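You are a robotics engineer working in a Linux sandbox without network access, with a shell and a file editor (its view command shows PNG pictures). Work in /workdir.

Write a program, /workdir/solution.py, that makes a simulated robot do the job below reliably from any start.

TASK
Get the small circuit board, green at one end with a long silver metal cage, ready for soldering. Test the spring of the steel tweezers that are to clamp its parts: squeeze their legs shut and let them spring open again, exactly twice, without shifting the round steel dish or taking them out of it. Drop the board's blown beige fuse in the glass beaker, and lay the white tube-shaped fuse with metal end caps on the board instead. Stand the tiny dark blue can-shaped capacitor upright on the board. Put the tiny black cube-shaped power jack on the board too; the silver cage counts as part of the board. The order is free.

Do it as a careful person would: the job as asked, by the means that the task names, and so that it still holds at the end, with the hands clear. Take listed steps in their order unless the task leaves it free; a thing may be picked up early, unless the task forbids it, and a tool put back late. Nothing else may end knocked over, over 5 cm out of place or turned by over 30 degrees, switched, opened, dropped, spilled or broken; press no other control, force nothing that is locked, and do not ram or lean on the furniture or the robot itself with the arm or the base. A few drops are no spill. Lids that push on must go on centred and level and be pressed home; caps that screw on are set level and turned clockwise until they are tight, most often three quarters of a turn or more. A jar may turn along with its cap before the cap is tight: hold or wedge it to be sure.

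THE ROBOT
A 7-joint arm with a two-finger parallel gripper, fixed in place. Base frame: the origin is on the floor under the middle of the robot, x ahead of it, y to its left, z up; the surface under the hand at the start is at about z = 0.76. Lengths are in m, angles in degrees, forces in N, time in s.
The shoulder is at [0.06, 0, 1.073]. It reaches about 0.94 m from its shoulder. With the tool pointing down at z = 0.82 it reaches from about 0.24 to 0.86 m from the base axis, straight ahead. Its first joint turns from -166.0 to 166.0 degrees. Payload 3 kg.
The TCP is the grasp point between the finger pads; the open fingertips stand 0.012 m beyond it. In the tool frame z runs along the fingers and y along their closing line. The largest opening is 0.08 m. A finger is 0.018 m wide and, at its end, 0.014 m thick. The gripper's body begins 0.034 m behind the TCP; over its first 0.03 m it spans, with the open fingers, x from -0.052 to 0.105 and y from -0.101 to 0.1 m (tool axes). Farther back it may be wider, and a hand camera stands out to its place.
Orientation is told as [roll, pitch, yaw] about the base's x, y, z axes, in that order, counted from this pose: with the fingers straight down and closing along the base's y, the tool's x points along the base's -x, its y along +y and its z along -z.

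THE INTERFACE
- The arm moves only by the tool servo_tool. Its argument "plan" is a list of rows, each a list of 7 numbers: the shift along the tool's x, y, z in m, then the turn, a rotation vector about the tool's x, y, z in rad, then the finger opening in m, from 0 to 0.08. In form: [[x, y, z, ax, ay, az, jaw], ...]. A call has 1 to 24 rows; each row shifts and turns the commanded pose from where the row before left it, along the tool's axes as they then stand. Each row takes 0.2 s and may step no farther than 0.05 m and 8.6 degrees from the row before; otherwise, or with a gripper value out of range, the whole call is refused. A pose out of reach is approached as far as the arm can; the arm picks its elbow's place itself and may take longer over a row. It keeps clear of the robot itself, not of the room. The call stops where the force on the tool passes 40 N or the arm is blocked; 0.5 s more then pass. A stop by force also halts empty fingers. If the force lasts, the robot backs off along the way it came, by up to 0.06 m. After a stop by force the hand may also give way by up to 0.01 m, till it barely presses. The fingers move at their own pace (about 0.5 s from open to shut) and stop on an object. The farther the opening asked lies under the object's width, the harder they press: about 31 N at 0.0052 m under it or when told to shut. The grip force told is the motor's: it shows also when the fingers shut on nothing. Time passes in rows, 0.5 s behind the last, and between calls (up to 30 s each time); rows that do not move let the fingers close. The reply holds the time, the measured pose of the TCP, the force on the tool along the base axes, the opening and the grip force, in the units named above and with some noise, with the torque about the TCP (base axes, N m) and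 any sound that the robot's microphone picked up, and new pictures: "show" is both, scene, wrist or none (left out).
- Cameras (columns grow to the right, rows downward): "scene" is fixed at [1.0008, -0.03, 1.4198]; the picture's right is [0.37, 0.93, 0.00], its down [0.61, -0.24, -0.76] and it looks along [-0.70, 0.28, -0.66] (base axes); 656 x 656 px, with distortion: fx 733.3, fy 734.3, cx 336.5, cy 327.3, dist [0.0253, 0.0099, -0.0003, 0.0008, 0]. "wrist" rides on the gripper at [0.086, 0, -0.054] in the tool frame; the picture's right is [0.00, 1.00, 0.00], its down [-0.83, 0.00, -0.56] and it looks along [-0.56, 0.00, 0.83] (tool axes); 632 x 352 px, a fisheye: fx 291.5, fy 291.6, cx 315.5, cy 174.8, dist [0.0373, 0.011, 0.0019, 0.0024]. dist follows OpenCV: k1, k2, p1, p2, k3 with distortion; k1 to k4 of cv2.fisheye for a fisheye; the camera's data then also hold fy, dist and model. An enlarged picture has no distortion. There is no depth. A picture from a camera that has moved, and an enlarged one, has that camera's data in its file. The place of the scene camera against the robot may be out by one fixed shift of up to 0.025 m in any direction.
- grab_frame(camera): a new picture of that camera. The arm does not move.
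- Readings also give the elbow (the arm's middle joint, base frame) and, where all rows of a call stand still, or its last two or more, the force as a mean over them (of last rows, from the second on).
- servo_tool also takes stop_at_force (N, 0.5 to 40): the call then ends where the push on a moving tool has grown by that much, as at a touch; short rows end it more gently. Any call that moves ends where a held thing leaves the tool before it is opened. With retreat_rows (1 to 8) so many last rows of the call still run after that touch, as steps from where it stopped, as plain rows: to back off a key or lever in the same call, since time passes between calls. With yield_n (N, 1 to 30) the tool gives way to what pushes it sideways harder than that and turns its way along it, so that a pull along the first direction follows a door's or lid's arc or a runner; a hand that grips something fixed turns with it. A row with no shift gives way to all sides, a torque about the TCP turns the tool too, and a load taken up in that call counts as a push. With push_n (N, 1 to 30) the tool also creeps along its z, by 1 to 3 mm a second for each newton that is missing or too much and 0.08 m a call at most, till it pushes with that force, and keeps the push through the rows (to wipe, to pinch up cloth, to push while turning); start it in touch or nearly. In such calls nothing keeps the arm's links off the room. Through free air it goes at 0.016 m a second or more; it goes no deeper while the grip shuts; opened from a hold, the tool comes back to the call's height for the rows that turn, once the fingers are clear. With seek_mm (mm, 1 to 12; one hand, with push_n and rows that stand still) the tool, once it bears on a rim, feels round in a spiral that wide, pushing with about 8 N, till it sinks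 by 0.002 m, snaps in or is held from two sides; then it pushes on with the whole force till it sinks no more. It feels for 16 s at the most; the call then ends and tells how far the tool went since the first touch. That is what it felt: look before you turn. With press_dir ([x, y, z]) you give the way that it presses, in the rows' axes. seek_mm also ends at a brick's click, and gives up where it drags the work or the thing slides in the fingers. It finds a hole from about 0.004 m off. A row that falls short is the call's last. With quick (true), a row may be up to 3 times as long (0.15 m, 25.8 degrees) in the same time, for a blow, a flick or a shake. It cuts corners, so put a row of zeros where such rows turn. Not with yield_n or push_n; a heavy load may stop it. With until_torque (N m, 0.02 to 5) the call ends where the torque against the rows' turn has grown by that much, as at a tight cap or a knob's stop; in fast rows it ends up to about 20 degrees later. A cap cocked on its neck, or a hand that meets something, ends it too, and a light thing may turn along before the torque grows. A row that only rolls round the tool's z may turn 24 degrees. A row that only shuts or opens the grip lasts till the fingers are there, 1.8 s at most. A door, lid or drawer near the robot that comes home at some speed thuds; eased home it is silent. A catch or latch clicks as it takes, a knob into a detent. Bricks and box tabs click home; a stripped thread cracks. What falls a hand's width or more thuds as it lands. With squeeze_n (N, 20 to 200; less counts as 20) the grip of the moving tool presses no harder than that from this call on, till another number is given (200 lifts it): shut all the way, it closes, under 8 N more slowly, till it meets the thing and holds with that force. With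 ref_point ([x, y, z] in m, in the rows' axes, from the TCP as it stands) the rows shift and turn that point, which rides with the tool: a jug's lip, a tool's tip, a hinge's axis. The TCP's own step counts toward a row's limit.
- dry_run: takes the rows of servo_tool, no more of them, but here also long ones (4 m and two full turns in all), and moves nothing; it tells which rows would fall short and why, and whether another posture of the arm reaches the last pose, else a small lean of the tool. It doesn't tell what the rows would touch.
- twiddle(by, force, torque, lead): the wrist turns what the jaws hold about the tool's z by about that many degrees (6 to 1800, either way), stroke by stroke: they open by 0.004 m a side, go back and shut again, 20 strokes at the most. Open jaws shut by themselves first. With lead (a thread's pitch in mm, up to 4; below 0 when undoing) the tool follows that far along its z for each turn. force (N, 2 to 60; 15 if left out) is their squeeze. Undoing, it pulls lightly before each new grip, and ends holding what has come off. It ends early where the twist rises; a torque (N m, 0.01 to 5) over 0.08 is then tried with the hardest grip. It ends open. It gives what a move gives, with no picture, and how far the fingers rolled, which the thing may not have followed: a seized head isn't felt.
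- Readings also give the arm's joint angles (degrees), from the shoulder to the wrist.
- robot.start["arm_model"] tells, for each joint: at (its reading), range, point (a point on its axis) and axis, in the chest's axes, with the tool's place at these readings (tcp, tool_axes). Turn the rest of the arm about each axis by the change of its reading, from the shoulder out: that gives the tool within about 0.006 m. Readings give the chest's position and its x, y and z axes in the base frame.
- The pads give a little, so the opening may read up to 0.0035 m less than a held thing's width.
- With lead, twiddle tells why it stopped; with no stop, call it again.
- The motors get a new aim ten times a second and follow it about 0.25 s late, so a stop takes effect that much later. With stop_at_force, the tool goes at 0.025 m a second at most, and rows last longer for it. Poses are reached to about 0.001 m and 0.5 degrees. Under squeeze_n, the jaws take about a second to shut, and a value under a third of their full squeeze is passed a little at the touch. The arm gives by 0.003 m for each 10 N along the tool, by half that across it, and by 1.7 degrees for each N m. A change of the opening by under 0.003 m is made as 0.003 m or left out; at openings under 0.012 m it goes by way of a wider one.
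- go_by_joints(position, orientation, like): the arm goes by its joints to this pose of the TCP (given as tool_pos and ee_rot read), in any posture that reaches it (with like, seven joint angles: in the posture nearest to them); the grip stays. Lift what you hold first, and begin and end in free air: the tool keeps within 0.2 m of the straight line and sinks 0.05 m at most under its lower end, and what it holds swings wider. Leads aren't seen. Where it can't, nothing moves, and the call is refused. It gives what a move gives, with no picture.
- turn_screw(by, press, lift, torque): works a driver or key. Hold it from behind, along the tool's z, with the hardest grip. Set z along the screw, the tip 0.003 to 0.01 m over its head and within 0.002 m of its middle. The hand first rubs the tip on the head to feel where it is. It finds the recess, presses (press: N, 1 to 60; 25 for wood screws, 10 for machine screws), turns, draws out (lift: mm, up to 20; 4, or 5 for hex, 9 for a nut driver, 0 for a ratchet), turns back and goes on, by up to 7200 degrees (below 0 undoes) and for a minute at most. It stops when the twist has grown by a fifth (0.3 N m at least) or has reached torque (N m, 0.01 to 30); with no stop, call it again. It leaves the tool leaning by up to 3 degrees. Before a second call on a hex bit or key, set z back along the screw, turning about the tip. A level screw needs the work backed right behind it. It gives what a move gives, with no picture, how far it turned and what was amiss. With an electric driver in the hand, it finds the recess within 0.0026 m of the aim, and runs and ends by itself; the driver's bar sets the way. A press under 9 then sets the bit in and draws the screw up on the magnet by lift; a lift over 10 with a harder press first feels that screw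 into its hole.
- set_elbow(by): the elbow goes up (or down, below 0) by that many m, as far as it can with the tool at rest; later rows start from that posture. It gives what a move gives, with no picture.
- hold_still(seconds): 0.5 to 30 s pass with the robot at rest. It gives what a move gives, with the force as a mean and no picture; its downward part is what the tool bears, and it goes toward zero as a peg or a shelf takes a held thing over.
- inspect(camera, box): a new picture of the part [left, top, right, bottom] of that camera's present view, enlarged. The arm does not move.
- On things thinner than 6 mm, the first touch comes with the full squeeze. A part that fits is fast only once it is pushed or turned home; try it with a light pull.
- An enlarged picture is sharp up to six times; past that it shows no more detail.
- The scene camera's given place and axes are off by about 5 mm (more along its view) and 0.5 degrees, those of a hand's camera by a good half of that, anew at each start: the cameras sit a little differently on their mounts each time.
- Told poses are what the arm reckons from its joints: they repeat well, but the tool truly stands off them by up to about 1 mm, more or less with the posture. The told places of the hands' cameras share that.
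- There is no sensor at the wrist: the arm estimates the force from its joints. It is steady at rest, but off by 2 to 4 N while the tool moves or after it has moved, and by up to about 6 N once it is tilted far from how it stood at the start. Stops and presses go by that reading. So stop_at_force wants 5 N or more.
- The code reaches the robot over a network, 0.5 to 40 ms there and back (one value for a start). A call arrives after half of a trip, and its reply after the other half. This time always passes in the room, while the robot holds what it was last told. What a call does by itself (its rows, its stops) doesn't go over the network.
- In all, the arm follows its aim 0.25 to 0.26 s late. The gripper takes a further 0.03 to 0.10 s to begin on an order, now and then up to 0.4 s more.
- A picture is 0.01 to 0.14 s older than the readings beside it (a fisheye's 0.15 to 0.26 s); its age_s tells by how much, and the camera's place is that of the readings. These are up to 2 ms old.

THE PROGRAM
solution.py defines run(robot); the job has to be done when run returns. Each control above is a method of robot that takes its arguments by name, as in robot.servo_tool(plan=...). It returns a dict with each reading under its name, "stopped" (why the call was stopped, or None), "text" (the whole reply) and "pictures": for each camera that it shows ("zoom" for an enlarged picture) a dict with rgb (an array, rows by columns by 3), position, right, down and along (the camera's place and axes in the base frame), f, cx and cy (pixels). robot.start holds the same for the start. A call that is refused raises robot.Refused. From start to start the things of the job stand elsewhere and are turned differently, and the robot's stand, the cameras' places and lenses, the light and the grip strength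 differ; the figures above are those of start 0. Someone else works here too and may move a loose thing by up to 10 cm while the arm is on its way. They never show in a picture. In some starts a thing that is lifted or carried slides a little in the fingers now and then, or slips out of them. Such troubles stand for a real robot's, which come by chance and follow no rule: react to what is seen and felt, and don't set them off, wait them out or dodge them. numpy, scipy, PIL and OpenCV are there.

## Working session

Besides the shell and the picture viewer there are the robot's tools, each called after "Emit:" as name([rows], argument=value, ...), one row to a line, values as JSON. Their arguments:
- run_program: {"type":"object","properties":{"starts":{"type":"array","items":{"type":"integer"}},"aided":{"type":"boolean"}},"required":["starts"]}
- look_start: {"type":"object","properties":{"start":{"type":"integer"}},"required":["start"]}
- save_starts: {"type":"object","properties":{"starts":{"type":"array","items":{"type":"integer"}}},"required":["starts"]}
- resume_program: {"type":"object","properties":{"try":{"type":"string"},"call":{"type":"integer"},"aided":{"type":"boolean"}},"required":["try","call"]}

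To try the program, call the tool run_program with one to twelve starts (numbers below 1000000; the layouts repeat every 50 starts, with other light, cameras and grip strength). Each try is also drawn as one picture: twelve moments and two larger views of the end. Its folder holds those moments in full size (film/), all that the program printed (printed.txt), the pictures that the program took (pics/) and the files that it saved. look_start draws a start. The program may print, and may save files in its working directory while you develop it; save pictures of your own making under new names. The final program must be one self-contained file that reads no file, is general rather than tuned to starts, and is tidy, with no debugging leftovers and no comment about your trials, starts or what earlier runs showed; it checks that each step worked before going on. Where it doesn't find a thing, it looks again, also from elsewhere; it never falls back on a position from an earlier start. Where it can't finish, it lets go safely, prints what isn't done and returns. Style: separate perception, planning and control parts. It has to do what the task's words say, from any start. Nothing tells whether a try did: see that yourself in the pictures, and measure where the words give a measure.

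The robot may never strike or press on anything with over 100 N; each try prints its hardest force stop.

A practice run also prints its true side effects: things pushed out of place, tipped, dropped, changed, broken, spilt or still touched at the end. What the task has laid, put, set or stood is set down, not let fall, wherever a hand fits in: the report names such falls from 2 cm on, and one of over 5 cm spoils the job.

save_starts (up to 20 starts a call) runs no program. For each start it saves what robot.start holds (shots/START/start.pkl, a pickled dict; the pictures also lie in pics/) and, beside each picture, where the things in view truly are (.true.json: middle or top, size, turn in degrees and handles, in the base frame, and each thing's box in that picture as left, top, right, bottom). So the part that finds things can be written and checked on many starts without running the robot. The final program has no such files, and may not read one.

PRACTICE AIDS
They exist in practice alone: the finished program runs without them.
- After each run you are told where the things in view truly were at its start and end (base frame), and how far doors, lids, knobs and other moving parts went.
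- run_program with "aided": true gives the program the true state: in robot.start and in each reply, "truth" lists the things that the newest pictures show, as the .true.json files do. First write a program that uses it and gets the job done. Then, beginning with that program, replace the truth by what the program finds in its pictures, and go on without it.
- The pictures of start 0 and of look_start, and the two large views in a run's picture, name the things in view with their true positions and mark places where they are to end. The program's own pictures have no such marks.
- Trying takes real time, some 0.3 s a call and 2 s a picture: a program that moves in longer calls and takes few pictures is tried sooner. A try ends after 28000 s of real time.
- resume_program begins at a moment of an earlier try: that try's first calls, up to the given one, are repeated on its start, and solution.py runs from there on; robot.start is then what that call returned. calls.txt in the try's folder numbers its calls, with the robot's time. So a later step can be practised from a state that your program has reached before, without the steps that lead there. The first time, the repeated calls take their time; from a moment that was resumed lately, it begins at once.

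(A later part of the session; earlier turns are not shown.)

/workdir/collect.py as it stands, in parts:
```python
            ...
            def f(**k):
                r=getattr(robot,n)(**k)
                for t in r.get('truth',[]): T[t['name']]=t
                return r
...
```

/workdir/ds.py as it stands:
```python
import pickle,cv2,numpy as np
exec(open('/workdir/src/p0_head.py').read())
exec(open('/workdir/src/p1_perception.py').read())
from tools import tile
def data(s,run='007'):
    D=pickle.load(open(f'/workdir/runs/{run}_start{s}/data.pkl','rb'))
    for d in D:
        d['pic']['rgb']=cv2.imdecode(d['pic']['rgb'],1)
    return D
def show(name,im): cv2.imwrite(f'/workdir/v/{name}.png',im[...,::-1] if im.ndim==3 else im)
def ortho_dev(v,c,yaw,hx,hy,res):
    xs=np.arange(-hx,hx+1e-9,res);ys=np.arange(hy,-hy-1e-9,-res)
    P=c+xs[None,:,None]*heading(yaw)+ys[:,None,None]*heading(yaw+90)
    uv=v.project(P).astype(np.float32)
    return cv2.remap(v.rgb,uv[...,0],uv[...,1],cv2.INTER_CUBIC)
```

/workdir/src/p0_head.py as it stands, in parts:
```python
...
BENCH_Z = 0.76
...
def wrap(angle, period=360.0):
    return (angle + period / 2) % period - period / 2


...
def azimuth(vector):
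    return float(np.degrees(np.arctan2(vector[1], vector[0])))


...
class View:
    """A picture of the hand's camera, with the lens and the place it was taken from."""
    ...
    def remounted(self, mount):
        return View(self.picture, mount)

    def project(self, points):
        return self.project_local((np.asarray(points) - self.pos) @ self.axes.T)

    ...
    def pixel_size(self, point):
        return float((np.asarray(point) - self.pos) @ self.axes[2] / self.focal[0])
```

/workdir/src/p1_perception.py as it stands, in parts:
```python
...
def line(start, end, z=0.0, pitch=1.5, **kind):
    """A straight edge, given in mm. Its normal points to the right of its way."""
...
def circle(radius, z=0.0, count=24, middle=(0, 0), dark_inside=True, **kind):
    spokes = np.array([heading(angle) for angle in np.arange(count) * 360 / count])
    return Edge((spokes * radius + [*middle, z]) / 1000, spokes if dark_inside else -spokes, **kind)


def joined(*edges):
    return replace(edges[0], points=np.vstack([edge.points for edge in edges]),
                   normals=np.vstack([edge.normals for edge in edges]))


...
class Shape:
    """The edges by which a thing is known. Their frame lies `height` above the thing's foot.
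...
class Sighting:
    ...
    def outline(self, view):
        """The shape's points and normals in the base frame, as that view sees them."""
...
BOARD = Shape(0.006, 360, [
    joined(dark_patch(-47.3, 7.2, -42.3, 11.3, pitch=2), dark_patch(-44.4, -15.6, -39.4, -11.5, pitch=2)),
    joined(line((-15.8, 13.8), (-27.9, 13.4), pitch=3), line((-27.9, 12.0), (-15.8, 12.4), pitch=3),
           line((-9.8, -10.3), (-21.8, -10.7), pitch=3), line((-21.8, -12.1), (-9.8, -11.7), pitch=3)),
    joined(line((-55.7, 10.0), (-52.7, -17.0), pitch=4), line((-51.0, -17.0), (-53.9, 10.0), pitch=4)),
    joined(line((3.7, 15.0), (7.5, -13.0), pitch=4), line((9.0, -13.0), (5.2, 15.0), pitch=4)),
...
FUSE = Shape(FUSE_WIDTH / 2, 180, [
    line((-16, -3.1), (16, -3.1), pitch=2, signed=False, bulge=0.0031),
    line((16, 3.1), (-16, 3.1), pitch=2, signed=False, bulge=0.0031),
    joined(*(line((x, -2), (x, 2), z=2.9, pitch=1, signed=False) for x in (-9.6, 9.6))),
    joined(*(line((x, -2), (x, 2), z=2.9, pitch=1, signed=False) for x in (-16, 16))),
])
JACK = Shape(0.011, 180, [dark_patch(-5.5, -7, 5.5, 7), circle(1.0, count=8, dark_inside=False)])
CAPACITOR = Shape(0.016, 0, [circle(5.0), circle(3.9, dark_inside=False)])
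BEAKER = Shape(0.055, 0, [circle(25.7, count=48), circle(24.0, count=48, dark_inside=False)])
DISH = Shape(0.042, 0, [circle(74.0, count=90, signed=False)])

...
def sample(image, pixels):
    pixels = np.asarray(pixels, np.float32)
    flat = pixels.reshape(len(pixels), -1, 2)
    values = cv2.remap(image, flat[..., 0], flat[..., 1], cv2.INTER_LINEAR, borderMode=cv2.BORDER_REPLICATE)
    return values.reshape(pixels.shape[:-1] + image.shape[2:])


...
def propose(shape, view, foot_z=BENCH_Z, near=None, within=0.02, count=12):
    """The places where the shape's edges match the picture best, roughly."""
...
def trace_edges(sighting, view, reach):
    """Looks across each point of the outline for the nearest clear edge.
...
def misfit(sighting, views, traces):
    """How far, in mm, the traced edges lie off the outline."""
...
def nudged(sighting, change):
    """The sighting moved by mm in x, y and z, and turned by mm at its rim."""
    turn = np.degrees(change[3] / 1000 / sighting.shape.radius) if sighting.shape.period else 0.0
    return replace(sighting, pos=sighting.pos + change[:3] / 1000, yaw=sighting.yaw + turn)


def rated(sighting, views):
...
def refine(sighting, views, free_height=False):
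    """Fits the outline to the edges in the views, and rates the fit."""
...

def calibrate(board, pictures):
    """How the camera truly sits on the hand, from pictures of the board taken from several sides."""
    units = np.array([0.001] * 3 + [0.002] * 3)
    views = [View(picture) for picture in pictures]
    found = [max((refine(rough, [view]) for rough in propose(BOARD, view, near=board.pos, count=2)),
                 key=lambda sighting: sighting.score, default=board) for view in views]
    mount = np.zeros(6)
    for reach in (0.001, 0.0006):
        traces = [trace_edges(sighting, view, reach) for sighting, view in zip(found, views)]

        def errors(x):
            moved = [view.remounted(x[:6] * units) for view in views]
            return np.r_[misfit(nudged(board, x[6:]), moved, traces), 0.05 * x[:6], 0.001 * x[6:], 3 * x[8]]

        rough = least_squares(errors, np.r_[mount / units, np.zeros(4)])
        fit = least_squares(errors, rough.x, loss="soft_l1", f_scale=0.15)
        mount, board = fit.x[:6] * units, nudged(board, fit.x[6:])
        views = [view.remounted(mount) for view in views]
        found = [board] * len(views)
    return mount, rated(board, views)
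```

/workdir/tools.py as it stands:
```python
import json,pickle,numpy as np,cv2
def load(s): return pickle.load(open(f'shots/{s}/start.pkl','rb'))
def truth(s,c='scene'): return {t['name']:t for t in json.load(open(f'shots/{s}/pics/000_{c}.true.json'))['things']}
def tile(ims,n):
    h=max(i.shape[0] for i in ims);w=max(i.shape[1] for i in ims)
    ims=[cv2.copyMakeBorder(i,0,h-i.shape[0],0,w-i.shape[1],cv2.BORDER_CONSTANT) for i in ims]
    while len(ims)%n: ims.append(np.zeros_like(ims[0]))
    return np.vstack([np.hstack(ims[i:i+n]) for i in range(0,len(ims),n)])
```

```bash
cd /workdir && cat > t1.py <<'E'
from ds import *
import pickle
M=pickle.load(open('mounts.pkl','rb'))
for s in (4,15):
  D=data(s);T=D[-1]['truth'];b=T['card slot board']
  for d in D:
    if d['tag'] in('calib','scan card slot board','hover beige ceramic fuse'):
        v=View(d['pic'],M[s]);r=propose(BOARD,v,near=np.array(b['centre']));x=refine(r[0],[v])
        print(s,d['tag'],((x.pos-b['centre'])*1e3).round(2),round(x.yaw,2),round(x.score,2),d['pos'],d['pic']['age_s'] if 'age_s' in d['pic'] else '')
E
python t1.py; sed -n 14,32p runs/007_start4/calls.txt | cut -c1-220
```

```text
4 calib [0.1  1.61 3.  ] 315.08 0.97 [0.4921 0.3159 1.0459] 0.253
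4 calib [-0.03  1.56  3.  ] 315.21 0.95 [0.4396 0.3709 0.9463] 0.241
4 calib [-0.09  1.82  3.  ] 315.14 0.98 [0.5059 0.3248 0.9463] 0.227
4 calib [1.19 0.37 3.  ] 315.18 0.76 [0.5238 0.2639 1.0055] 0.226
4 calib [-0.01  1.74  3.  ] 315.08 0.98 [0.4671 0.3052 0.9461] 0.258
4 scan card slot board [-0.45  1.23  3.  ] 315.24 0.97 [0.4537 0.2914 1.0664] 0.232
4 scan card slot board [-0.65  0.84  3.  ] 315.18 0.98 [0.4095 0.2863 1.0665] 0.247
4 scan card slot board [0.07 1.35 3.  ] 315.13 0.98 [0.4486 0.3355 1.066 ] 0.243
4 scan card slot board [-0.24  0.8   3.  ] 315.13 0.98 [0.4878 0.2596 1.066 ] 0.249
4 hover beige ceramic fuse [0.15 2.35 3.  ] 315.22 0.84 [0.4764 0.3301 0.8299] 0.228
15 calib [-0.7   0.88  3.  ] 314.91 0.98 [0.5521 0.3268 1.0454] 0.241
15 calib [-0.54  0.81  3.  ] 314.95 0.94 [0.5019 0.3837 0.9455] 0.221
15 calib [-0.9  0.4  3. ] 314.9 0.98 [0.5657 0.335  0.946 ] 0.244
15 calib [-0.45  0.74  3.  ] 314.9 0.98 [0.5823 0.2735 1.0056] 0.234
15 calib [-0.87  0.71  3.  ] 314.97 0.96 [0.5262 0.3168 0.946 ] 0.223
15 scan card slot board [-0.93  1.12  3.  ] 315.0 0.98 [0.5122 0.3033 1.0661] 0.243
15 scan card slot board [-0.58  1.06  3.  ] 314.92 0.98 [0.4682 0.3003 1.0655] 0.242
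15 scan card slot board [-0.43  1.6   3.  ] 315.0 0.98 [0.5097 0.3478 1.0653] 0.222
15 scan card slot board [-0.6   0.98  3.  ] 314.95 0.98 [0.5452 0.2705 1.0661] 0.222
15 hover beige ceramic fuse [-0.71 -0.22  3.  ] 314.88 0.97 [0.5373 0.3397 0.8289] 0.224
14 17.5 s inspect
15 21.3 s servo_tool
16 21.3 s inspect
17 24.6 s servo_tool
18 24.6 s inspect
19 28.0 s servo_tool
20 28.0 s inspect
21 31.6 s servo_tool
22 31.6 s inspect
23 34.9 s servo_tool
24 34.9 s inspect
25 40.4 s servo_tool
26 41.6 s servo_tool
27 41.6 s inspect
28 42.9 s servo_tool
29 43.0 s inspect
30 44.3 s servo_tool
31 44.3 s inspect
32 45.9 s servo_tool
```

```bash
cd /workdir && cat > t1.py <<'E'
from ds import *
import pickle
M=pickle.load(open('mounts.pkl','rb'))
ims=[]
for s in M:
    D=data(s);d=D[-1];v=View(d['pic'],M[s])
    ys=np.arange(-.022,.022,.0001);xs=np.arange(.022,-.012,-.0001)
    P=d['pos']+(xs[:,None,None]*d['axes'][:,0]+ys[None,:,None]*d['axes'][:,1])+.012*d['axes'][:,2]
    im=sample(v.rgb,v.project(P));g=im.astype(float).mean(2)
    row=g[135:150].mean(0);dr=np.gradient(ndimage.gaussian_filter1d(row,2));a,b=ys[dr[:220].argmax()],ys[220+dr[220:].argmin()]
    col=np.r_[g[:,30:45].T,g[:,-45:-30].T].mean(0);dc=np.gradient(ndimage.gaussian_filter1d(col,2))
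    print(s,d['opening'],'mid',round((a+b)*500,2),'gap',round((b-a)*1e3,2),'front',round(xs[dc.argmin()]*1e3,2))
    ims.append(im)
show('a',tile(ims,3))
E
python t1.py
```

```text
2 0.0304 mid -9.0 gap 23.2 front 5.4
3 0.0302 mid -7.75 gap 17.5 front 3.8
4 0.0303 mid -1.85 gap 15.7 front 4.8
5 0.0299 mid 9.1 gap 24.0 front 6.0
10 0.03 mid -3.4 gap 10.6 front 3.8
15 0.0301 mid -6.55 gap 22.7 front 6.1
```

View /workdir/v/a.png

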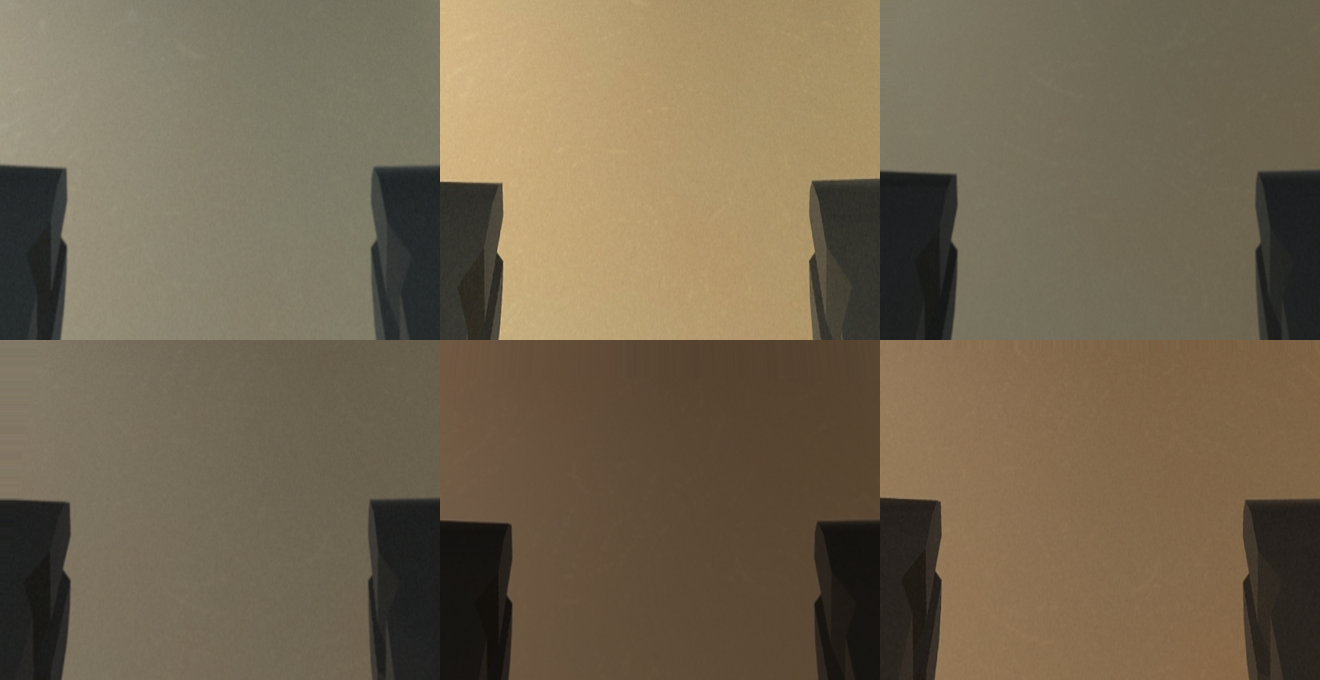

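```bash
cd /workdir && python - <<'E'
s=open('/workdir/src/p1_perception.py').read()
a=s.index('def calibrate(')
s=s[:a]+'''def locate(shape, views, near, within=0.02, foot_z=BENCH_Z, free_height=False):
    """The fits of the shape around a point, the best one first."""
    rough = propose(shape, views[0], foot_z, near, within, count=4)
    return sorted((refine(sighting, views, free_height) for sighting in rough), key=lambda fit: -fit.score)


def calibrate(board, views, fingertips, finger_view):
    """How the camera truly sits on the hand, from views of the board from several sides and of the fingertips."""
    units = np.array([0.001] * 3 + [0.002] * 3)
    views = [*views, finger_view]
    found = [(locate(BOARD, [view], board.pos) or [board])[0] for view in views[:-1]]
    found += locate(FINGERTIPS, [finger_view], fingertips.pos, 0.012, fingertips.foot_z)[:1] or [fingertips]
    mount = np.zeros(6)
    for reach in (0.001, 0.0006):
        traces = [trace_edges(sighting, view, reach) for sighting, view in zip(found, views)]

        def errors(x):
            moved = [view.remounted(x[:6] * units) for view in views]
            return np.r_[misfit(nudged(board, x[6:]), moved[:-1], traces[:-1]),
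                         3 * misfit(fingertips, moved[-1:], traces[-1:]), 0.05 * x[:6], 0.001 * x[6:], x[8]]

        rough = least_squares(errors, np.r_[mount / units, np.zeros(4)])
        fit = least_squares(errors, rough.x, loss="soft_l1", f_scale=0.5)
        mount, board = fit.x[:6] * units, nudged(board, fit.x[6:])
        views = [view.remounted(mount) for view in views]
        found = [refine(board, [view]) for view in views[:-1]] + [fingertips]
    return mount, rated(board, views[:-1])
'''
s=s.replace('''DISH = Shape''','''FINGERTIPS = Shape(0.0, 360, [
    joined(line((-5, 21), (-5, 16), pitch=0.7), line((-5, -16), (-5, -21), pitch=0.7)),
    joined(line((-4.5, 15.2), (-1.5, 15.1), pitch=0.5), line((-1.5, -15.1), (-4.5, -15.2), pitch=0.5)),
])
DISH = Shape''')
open('/workdir/src/p1_perception.py','w').write(s)
E
cat >> ds.py <<'E'
def mounts(): return pickle.load(open('/workdir/mounts.pkl','rb'))
def draw(v,x,r=None,size=300):
    P,_=x.outline(v);uv=v.project(P);c=v.project(x.pos);r=r or int(max(30,1.7*x.shape.radius/v.pixel_size(x.pos)))
    k=size/(2*r);A=np.array([[k,0,size/2-k*c[0]],[0,k,size/2-k*c[1]]]);im=cv2.warpAffine(v.rgb,A,(size,size),flags=cv2.INTER_CUBIC)
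    for p in uv: cv2.circle(im,tuple(np.round((A@[*p,1])*16).astype(int)),16,(255,0,0),-1,cv2.LINE_AA,4)
    cv2.putText(im,'%.2f'%x.score,(3,16),0,.55,(255,255,0),2)
    return im
E
cat > cal1.py <<'E'
from ds import *
import pickle,time
out={};ims=[]
for s in (2,3,4,5,10,15):
    D=data(s);C=[View(d['pic']) for d in D if d['tag']=='calib'];T=D[-1]['truth'];b=T['card slot board']
    t=time.time();f=D[-1]
    b0=locate(BOARD,C[:1],np.array(b['centre']))[0]
    tips=Sighting(FINGERTIPS,f['pos']+.012*f['axes'][:,2],azimuth(f['axes'][:,1])-90)
    m,bb=calibrate(b0,C,tips,View(f['pic']))
    print(s,round(b0.score,2),(m[:3]*1e3).round(2),np.degrees(m[3:]).round(2),((bb.pos-b['centre'])*1e3).round(2),round(bb.yaw-b['yaw'],2),round(bb.score,2),round(time.time()-t,1))
    for d in D:
        if d['tag'] in('calib','hover beige ceramic fuse'):
            x=refine(bb,[View(d['pic'],m)]);print('    ',((x.pos-bb.pos)*1e3).round(2)[:2],round(x.score,2),end='')
    print()
    out[s]=m;v=View(f['pic'],m);ims.append(draw(v,rated(tips,[v])))
pickle.dump(out,open('mounts.pkl','wb'))
N={'white ceramic fuse':FUSE,'blue capacitor':CAPACITOR,'spare power jack':JACK,'small glass beaker':BEAKER,'steel parts dish':DISH}
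for n,sh in N.items():
  for s in out:
    D=data(s);T=D[-1]['truth'];c=np.array(T[n]['centre'])
    V=[View(d['pic'],out[s]) for d in D if d['tag'] in ('scan '+n,'hover '+n) or (sh is DISH and d['tag'] in('scan tweezers leg','along tweezers leg'))]
    x=locate(sh,V[:2],c,free_height=True)[0];x=refine(x,V,True)
    print(n,s,len(V),((x.pos-c)*1e3).round(1)[:2],'foot',round((x.foot_z-.76)*1e3,1),round(wrap(x.yaw-T[n]['yaw'],180),1) if sh.period else '',round(x.score,2))
    ims.append(draw(V[0 if sh is DISH else -1],x))
show('a',tile(ims,6))
E
python cal1.py
```

```text
2 0.97 [-0.12 -0.76 -0.95] [-0.05 -0.06  0.33] [0.05 0.09 3.09] 359.88 0.95 2.0
     [-0.07 -0.01] 0.96     [0.01 0.18] 0.91     [ 0.11 -0.02] 0.97     [0.04 0.  ] 0.98     [-0.13 -0.09] 0.98     [ 0.03 -0.14] 0.93
3 0.53 [ 0.29 -5.18  3.11] [-0.02  0.43 -0.23] [-1.56  0.35  2.14] 359.99 0.9 2.0
     [-0.11  0.17] 0.91     [-0.08  0.05] 0.95     [ 0.12 -0.16] 0.95     [ 0.08 -0.02] 0.96     [-0.03 -0.1 ] 0.91     [ 0.29 -0.18] 0.91
4 0.85 [ 0.8  -1.37  0.73] [-0.24  0.15  0.09] [0.15 1.61 3.51] 360.21 0.68 1.9
     [0.36 0.5 ] 0.96     [-0.02 -0.25] 0.88     [-0.26  0.07] 0.97     [ 0.33 -0.56] 0.97     [-0.2   0.29] 0.98     [-0.14 -0.12] 0.93
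5 0.91 [ 5.72  1.68 -2.58] [-0.25  0.01 -0.03] [-1.02  0.41  3.77] 360.04 0.96 1.5
     [0.   0.06] 0.98     [-0.03  0.07] 0.94     [-0.02 -0.01] 0.97     [ 0.1  -0.05] 0.97     [-0.07 -0.08] 0.97     [-0.2   0.17] 0.95
10 0.92 [-2.23  3.12 -0.18] [-0.29 -0.05  0.08] [-0.17  0.45  1.86] 360.0 0.93 1.7
     [-0.01  0.08] 0.97     [-0.06  0.13] 0.96     [ 0.14 -0.21] 0.97     [-0.08  0.02] 0.98     [ 0.   -0.06] 0.95     [ 0.38 -0.3 ] 0.83
15 0.88 [ 0.01  3.74 -1.86] [-0.04  0.21 -0.04] [-0.63  0.68  3.65] 359.92 0.85 2.2
     [0.01 0.03] 0.98     [0.24 0.15] 0.95     [-0.23 -0.07] 0.98     [0.31 0.04] 0.99     [-0.32 -0.17] 0.97     [-0.25 -0.31] 0.97
white ceramic fuse 2 4 [2.1 0.1] foot -4.1 -0.4 0.34
white ceramic fuse 3 5 [-2. -1.] foot 1.4 -0.2 0.54
white ceramic fuse 4 5 [2.1 2.1] foot -2.1 0.3 0.37
white ceramic fuse 5 5 [0.3 0.4] foot 0.2 0.3 0.43
white ceramic fuse 10 4 [-0.   0.1] foot -1.1 0.0 0.49
white ceramic fuse 15 4 [1.2 1.1] foot -0.3 0.0 0.49
blue capacitor 2 5 [ 0.3 -0.3] foot 0.3  0.63
blue capacitor 3 5 [-0.4 -0.2] foot -1.3  0.7
blue capacitor 4 5 [1.8 1.4] foot -0.4  0.75
blue capacitor 5 5 [-0.4 -0.5] foot 1.2  0.72
blue capacitor 10 4 [ 1.6 -0.7] foot -4.1  0.69
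blue capacitor 15 5 [0.3 0.7] foot -0.3  0.74
spare power jack 2 5 [ 1.  -0.7] foot -3.5 0.4 0.52
spare power jack 3 5 [-1.2 -0.6] foot -0.2 0.1 0.8
spare power jack 4 5 [2.  1.6] foot -1.2 -0.5 0.71
spare power jack 5 5 [-0.2 -0.3] foot 0.4 -0.2 0.78
spare power jack 10 5 [-0.2 -0.1] foot -0.7 0.3 0.71
spare power jack 15 5 [0.1 0.6] foot -0.4 -0.2 0.7
small glass beaker 2 2 [ 0.2 -0.2] foot -0.4  0.72
small glass beaker 3 2 [-0.7 -0.9] foot 0.1  0.77
small glass beaker 4 2 [1.1 1.9] foot -0.4  0.65
small glass beaker 5 2 [-0.1  0.2] foot 1.4  0.76
small glass beaker 10 2 [ 1.  -0.3] foot -3.0  0.63
small glass beaker 15 2 [-0.3  0.7] foot 0.7  0.78
steel parts dish 2 3 [ 0.2 -0. ] foot 0.7  0.51
steel parts dish 3 3 [-1.3 -0.2] foot -0.7  0.67
steel parts dish 4 3 [1.3 0.8] foot 0.9  0.58
steel parts dish 5 3 [-0.2 -0.2] foot 1.3  0.55
steel parts dish 10 3 [-0.1 -0.1] foot -0.4  0.65
steel parts dish 15 3 [-0.1  0.4] foot 0.3  0.69
```

View /workdir/v/a.png

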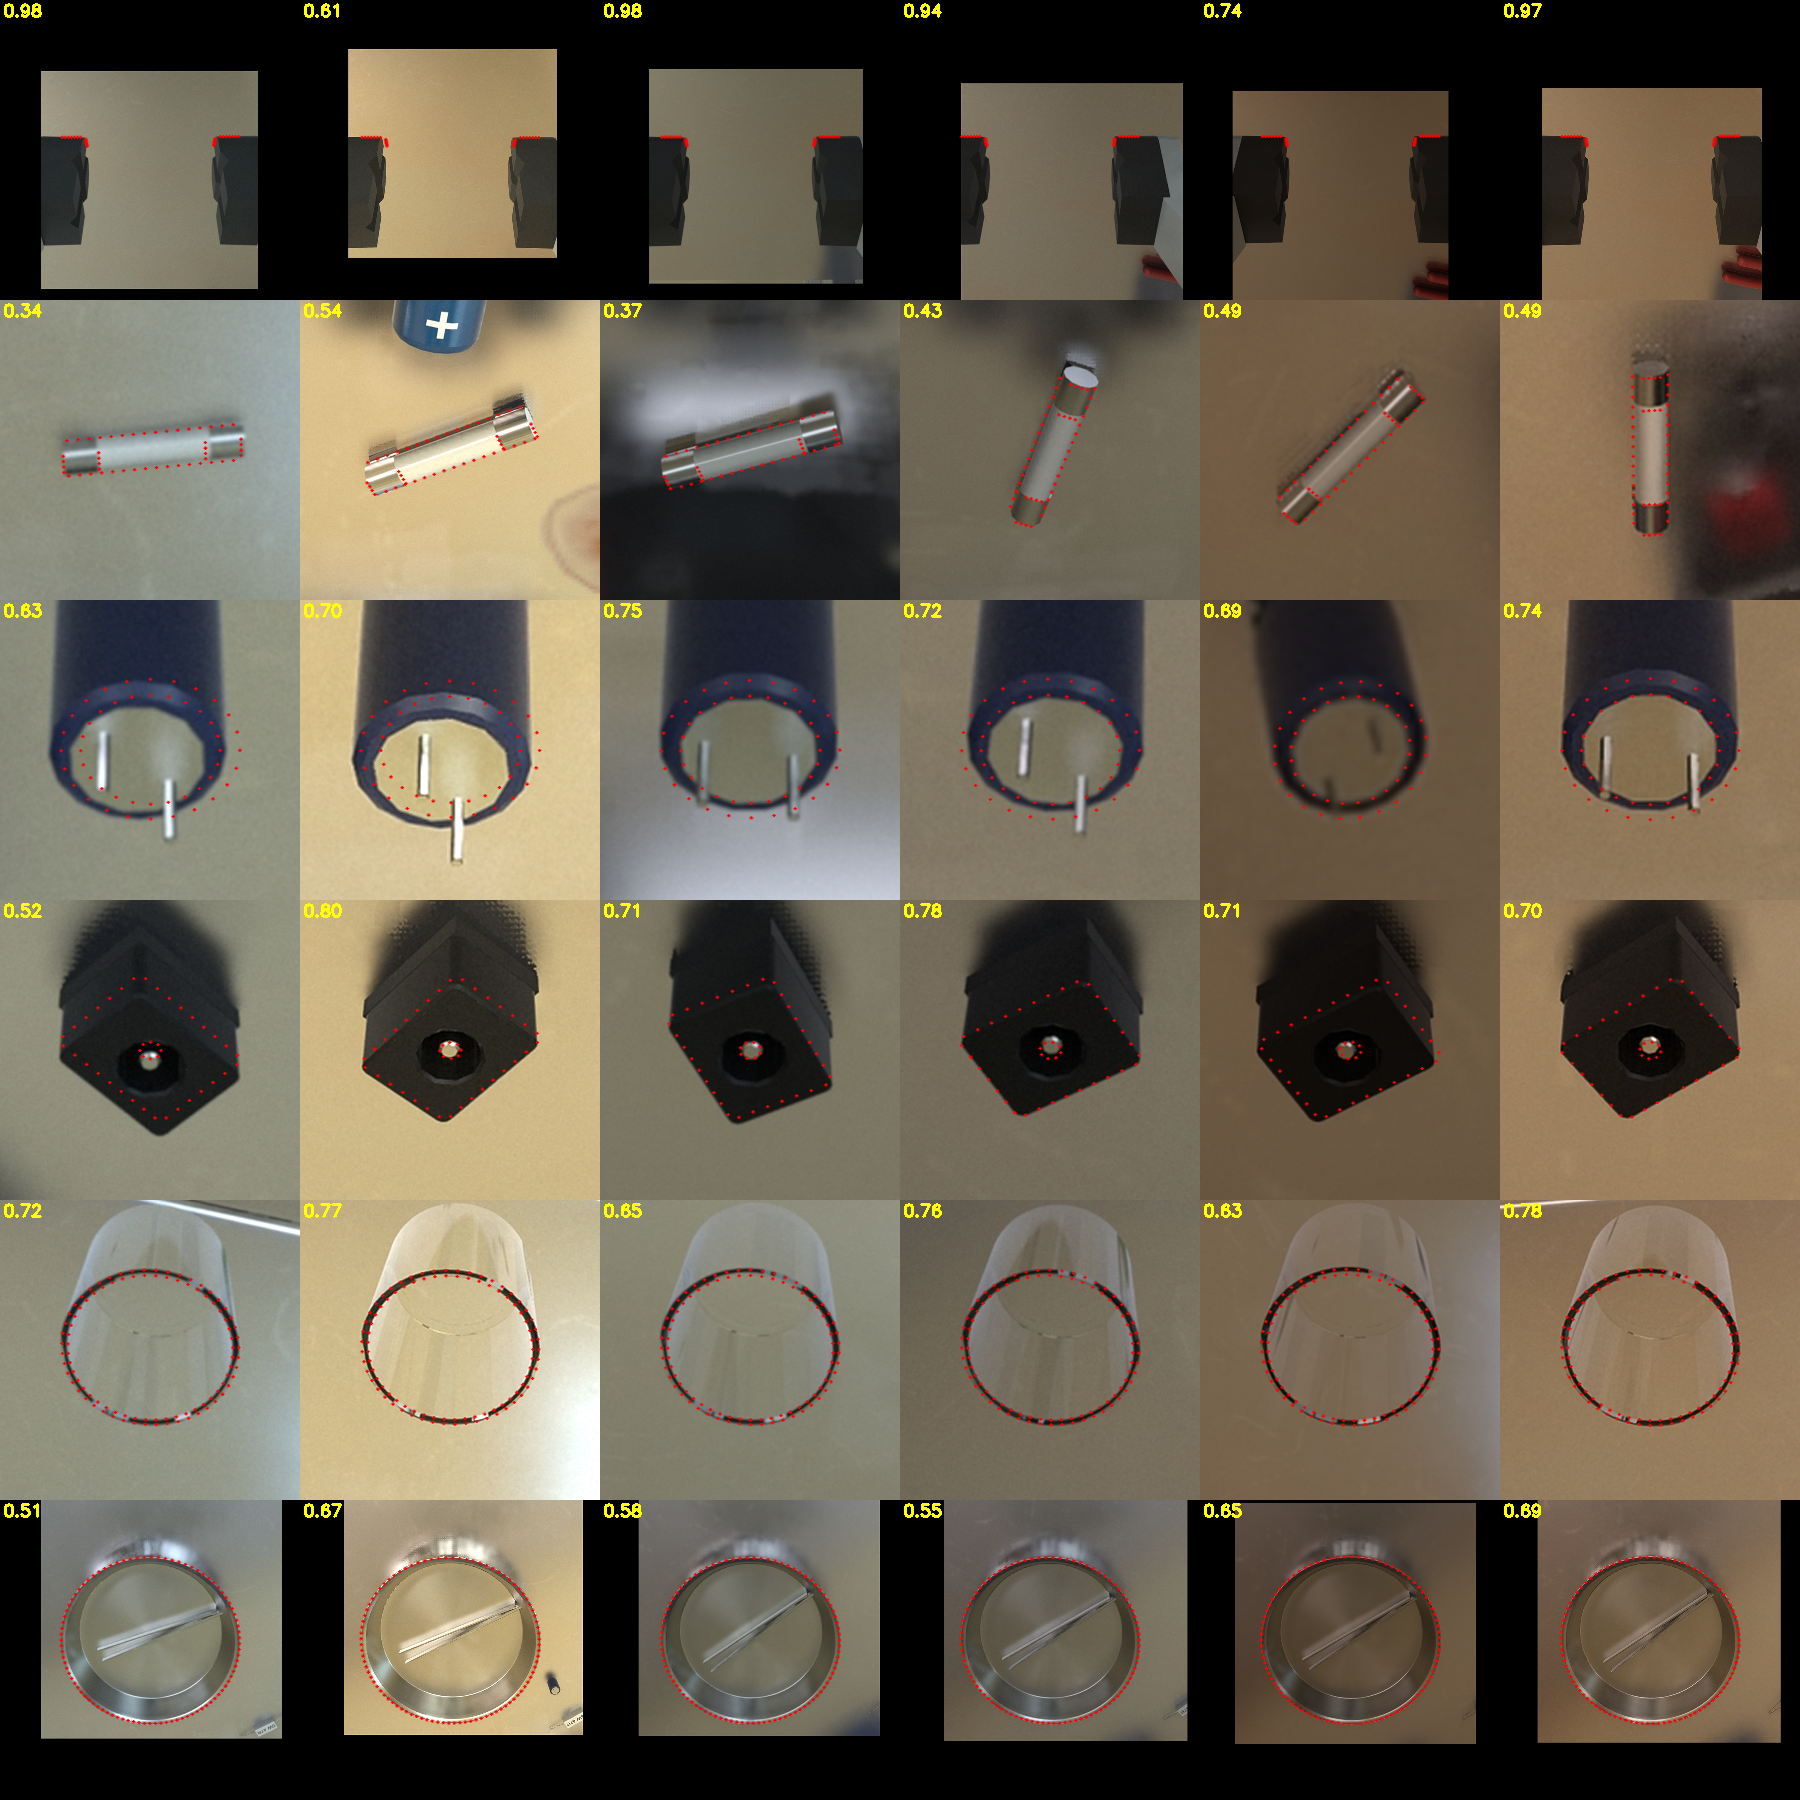

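```bash
cd /workdir && sed -i 's/  3 \* misfit(fingertips/  10 * misfit(fingertips/' src/p1_perception.py && python cal1.py | head -12 | cut -c1-200 && cat > t1.py <<'E'
from ds import *
M=mounts();ims=[]
N={'white ceramic fuse':FUSE,'blue capacitor':CAPACITOR,'spare power jack':JACK,'small glass beaker':BEAKER,'steel parts dish':DISH}
for n,sh in N.items():
  O=[];W=[];A=[];sc=[]
  for s in M:
    D=data(s);T=D[-1]['truth'];c=np.array(T[n]['centre'])
    V=[View(d['pic'],M[s]) for d in D if d['tag'] in ('scan '+n,'hover '+n) or (sh is DISH and d['tag'] in('scan tweezers leg','along tweezers leg'))]
    for v in V:
        x=locate(sh,[v],c)[0];_,o,w=trace_edges(x,v,.001);O.append(o);W.append(w);sc.append(x.score)
        r=sh.radius*1.3;A.append(ortho_dev(v,x.pos,x.yaw if sh.period else azimuth(x.pos-v.pos),r,r,r/200).astype(float));A[-1]/=A[-1].mean()
  O=np.array(O);W=np.array(W);print(n,np.round(sc,2))
  m=(O*W).sum(0)/W.sum(0)*1e3
  for e in np.unique(sh.edge_of): k=sh.edge_of==e;print('  ',m[k].round(1)[::max(1,k.sum()//34)], W.mean(0)[k].mean().round(2))
  ims.append(np.clip(np.mean(A,0)*110,0,255).astype(np.uint8))
show('a',tile(ims,3))
E
python t1.py
```

```text
2 0.97 [-0.07 -0.4  -0.45] [ 0.05 -0.08  0.36] [0.04 0.06 2.83] 359.85 0.92 2.3
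     [-0.11  0.02] 0.96     [0.01 0.15] 0.94     [0.26 0.04] 0.97     [ 0.09 -0.07] 0.97     [-0.24 -0.09] 0.98     [ 0.34 -0.11] 0.92
3 0.53 [ 0.24 -5.22  3.05] [-0.03  0.43 -0.15] [-1.58  0.35  2.16] 359.92 0.89 1.5
     [-0.15  0.23] 0.91     [-0.11 -0.01] 0.95     [ 0.1  -0.14] 0.94     [ 0.1 -0. ] 0.96     [ 0.03 -0.12] 0.91     [ 0.31 -0.26] 0.9
4 0.85 [ 0.95 -1.31  0.79] [-0.22  0.09  0.23] [0.12 1.61 3.51] 360.05 0.67 1.4
     [0.33 0.58] 0.96     [-0.1  -0.33] 0.88     [-0.27  0.15] 0.97     [ 0.44 -0.56] 0.96     [-0.12  0.16] 0.98     [-0.15 -0.14] 0.92
5 0.91 [ 5.55  2.32 -1.64] [-0.06  0.03  0.08] [-1.03  0.37  3.23] 359.95 0.87 1.7
     [-0.14  0.12] 0.98     [-0.03 -0.  ] 0.96     [0.16 0.19] 0.97     [ 0.28 -0.17] 0.98     [-0.21 -0.17] 0.98     [0.28 0.48] 0.95
10 0.92 [-2.44  3.71  0.76] [-0.1  -0.01  0.11] [-0.21  0.4   1.28] 359.98 0.87 1.3
     [-0.07  0.18] 0.97     [-0.05  0.09] 0.97     [ 0.41 -0.22] 0.97     [-0.06 -0.15] 0.98     [-0.15  0.05] 0.96     [ 0.96 -0.39] 0.83
15 0.88 [ 0.08  4.16 -1.21] [ 0.09  0.2  -0.04] [-0.6   0.66  3.3 ] 359.9 0.8 1.8
     [-0.06  0.02] 0.98     [0.26 0.14] 0.96     [-0.11  0.05] 0.98     [ 0.39 -0.04] 0.99     [-0.48 -0.22] 0.96     [-0.03  0.01] 0.96
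white ceramic fuse [0.37 0.46 0.35 0.42 0.6  0.61 0.51 0.58 0.64 0.47 0.53 0.33 0.36 0.39
 0.48 0.5  0.4  0.54 0.63 0.62 0.53 0.55 0.64 0.67 0.61 0.52 0.58]
   [-0.1 -0.1 -0.1 -0.4 -0.5 -0.5 -0.5 -0.6 -0.6 -0.6 -0.5 -0.5 -0.4 -0.
 -0.1 -0.1] 0.78
   [-0.  -0.1 -0.1 -0.2 -0.3 -0.3 -0.2 -0.3 -0.3 -0.3 -0.3 -0.4 -0.3 -0.
 -0.1 -0.1] 0.8
   [-0.4 -0.4 -0.4 -0.4  0.4  0.4  0.4  0.4] 0.74
   [ 0.  -0.   0.  -0.1  0.   0.1  0.   0.1] 0.65
blue capacitor [0.82 0.78 0.87 0.81 0.52 0.87 0.73 0.89 0.85 0.5  0.87 0.8  0.9  0.89
 0.52 0.88 0.77 0.92 0.88 0.55 0.74 0.71 0.8  0.76 0.89 0.8  0.89 0.9
 0.56]
   [-0.2 -0.2 -0.2 -0.2 -0.2 -0.2 -0.1 -0.1 -0.1 -0.1 -0.1 -0.1 -0.4 -0.6
 -0.3 -0.1 -0.1  0.  -0.1 -0.1 -0.1 -0.2 -0.2 -0.2] 0.84
   [-0.   0.  -0.   0.   0.   0.1  0.1  0.1  0.1  0.2  0.2  0.3  0.3  0.3
  0.3  0.2  0.2  0.2  0.2  0.1  0.1  0.1  0.   0. ] 0.96
spare power jack [0.84 0.77 0.83 0.88 0.49 0.94 0.85 0.93 0.94 0.43 0.93 0.84 0.91 0.92
 0.38 0.93 0.87 0.94 0.93 0.48 0.96 0.89 0.96 0.96 0.49 0.94 0.82 0.92
 0.96 0.45]
   [-0.1 -0.1 -0.1 -0.1 -0.1 -0.1 -0.1 -0.1 -0.1 -0.1 -0.  -0.  -0.  -0.
 -0.  -0.1 -0.1 -0.1 -0.1 -0.1 -0.1 -0.1 -0.1 -0.1 -0.2 -0.2 -0.2 -0.2
 -0.2 -0.2 -0.2 -0.4] 0.93
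   [ 0.  -0.1 -0.3 -0.2 -0.1  0.1  0.2  0.2] 0.99
small glass beaker [0.79 0.69 0.79 0.75 0.77 0.69 0.76 0.75 0.77 0.71 0.79 0.75]
   [-0.2 -0.2  0.1  0.   0.1 -0.1 -0.2 -0.2 -0.2 -0.2 -0.4 -0.5 -0.5 -0.5
 -0.3 -0.1 -0.3 -0.2 -0.1 -0.1  0.   0.   0.   0.  -0.  -0.  -0.  -0.
 -0.  -0.  -0.  -0.   0.   0.   0.   0.   0.1  0.  -0.2 -0.3 -0.2 -0.3
 -0.4 -0.5 -0.6 -0.4 -0.3 -0.2] 0.95
   [-0.2 -0.1 -0.1 -0.1 -0.1 -0.1 -0.1 -0.2 -0.1 -0.1 -0.1 -0.1 -0.1 -0.1
 -0.1 -0.1 -0.1 -0.1 -0.  -0.  -0.   0.  -0.  -0.   0.  -0.1 -0.  -0.2
 -0.2 -0.2 -0.1 -0.1 -0.1 -0.1 -0.1 -0.  -0.  -0.  -0.  -0.  -0.1 -0.1
 -0.1 -0.1 -0.1 -0.1 -0.1 -0.1] 0.91
steel parts dish [0.73 0.57 0.22 0.9  0.68 0.23 0.69 0.74 0.15 0.77 0.82 0.31 0.77 0.7
 0.42 0.9  0.73 0.42]
   [ 0.   0.1  0.   0.   0.   0.1  0.1  0.1  0.1 -0.3 -0.1  0.1  0.  -0.1
 -0.1 -0.  -0.1 -0.  -0.2 -0.1  0.  -0.1 -0.  -0.  -0.   0.  -0.1 -0.1
 -0.1 -0.   0.1  0.1 -0.1  0.1 -0.1 -0.  -0.1 -0.1 -0.2 -0.  -0.1  0.1
 -0.1 -0.1 -0. ] 0.76
```

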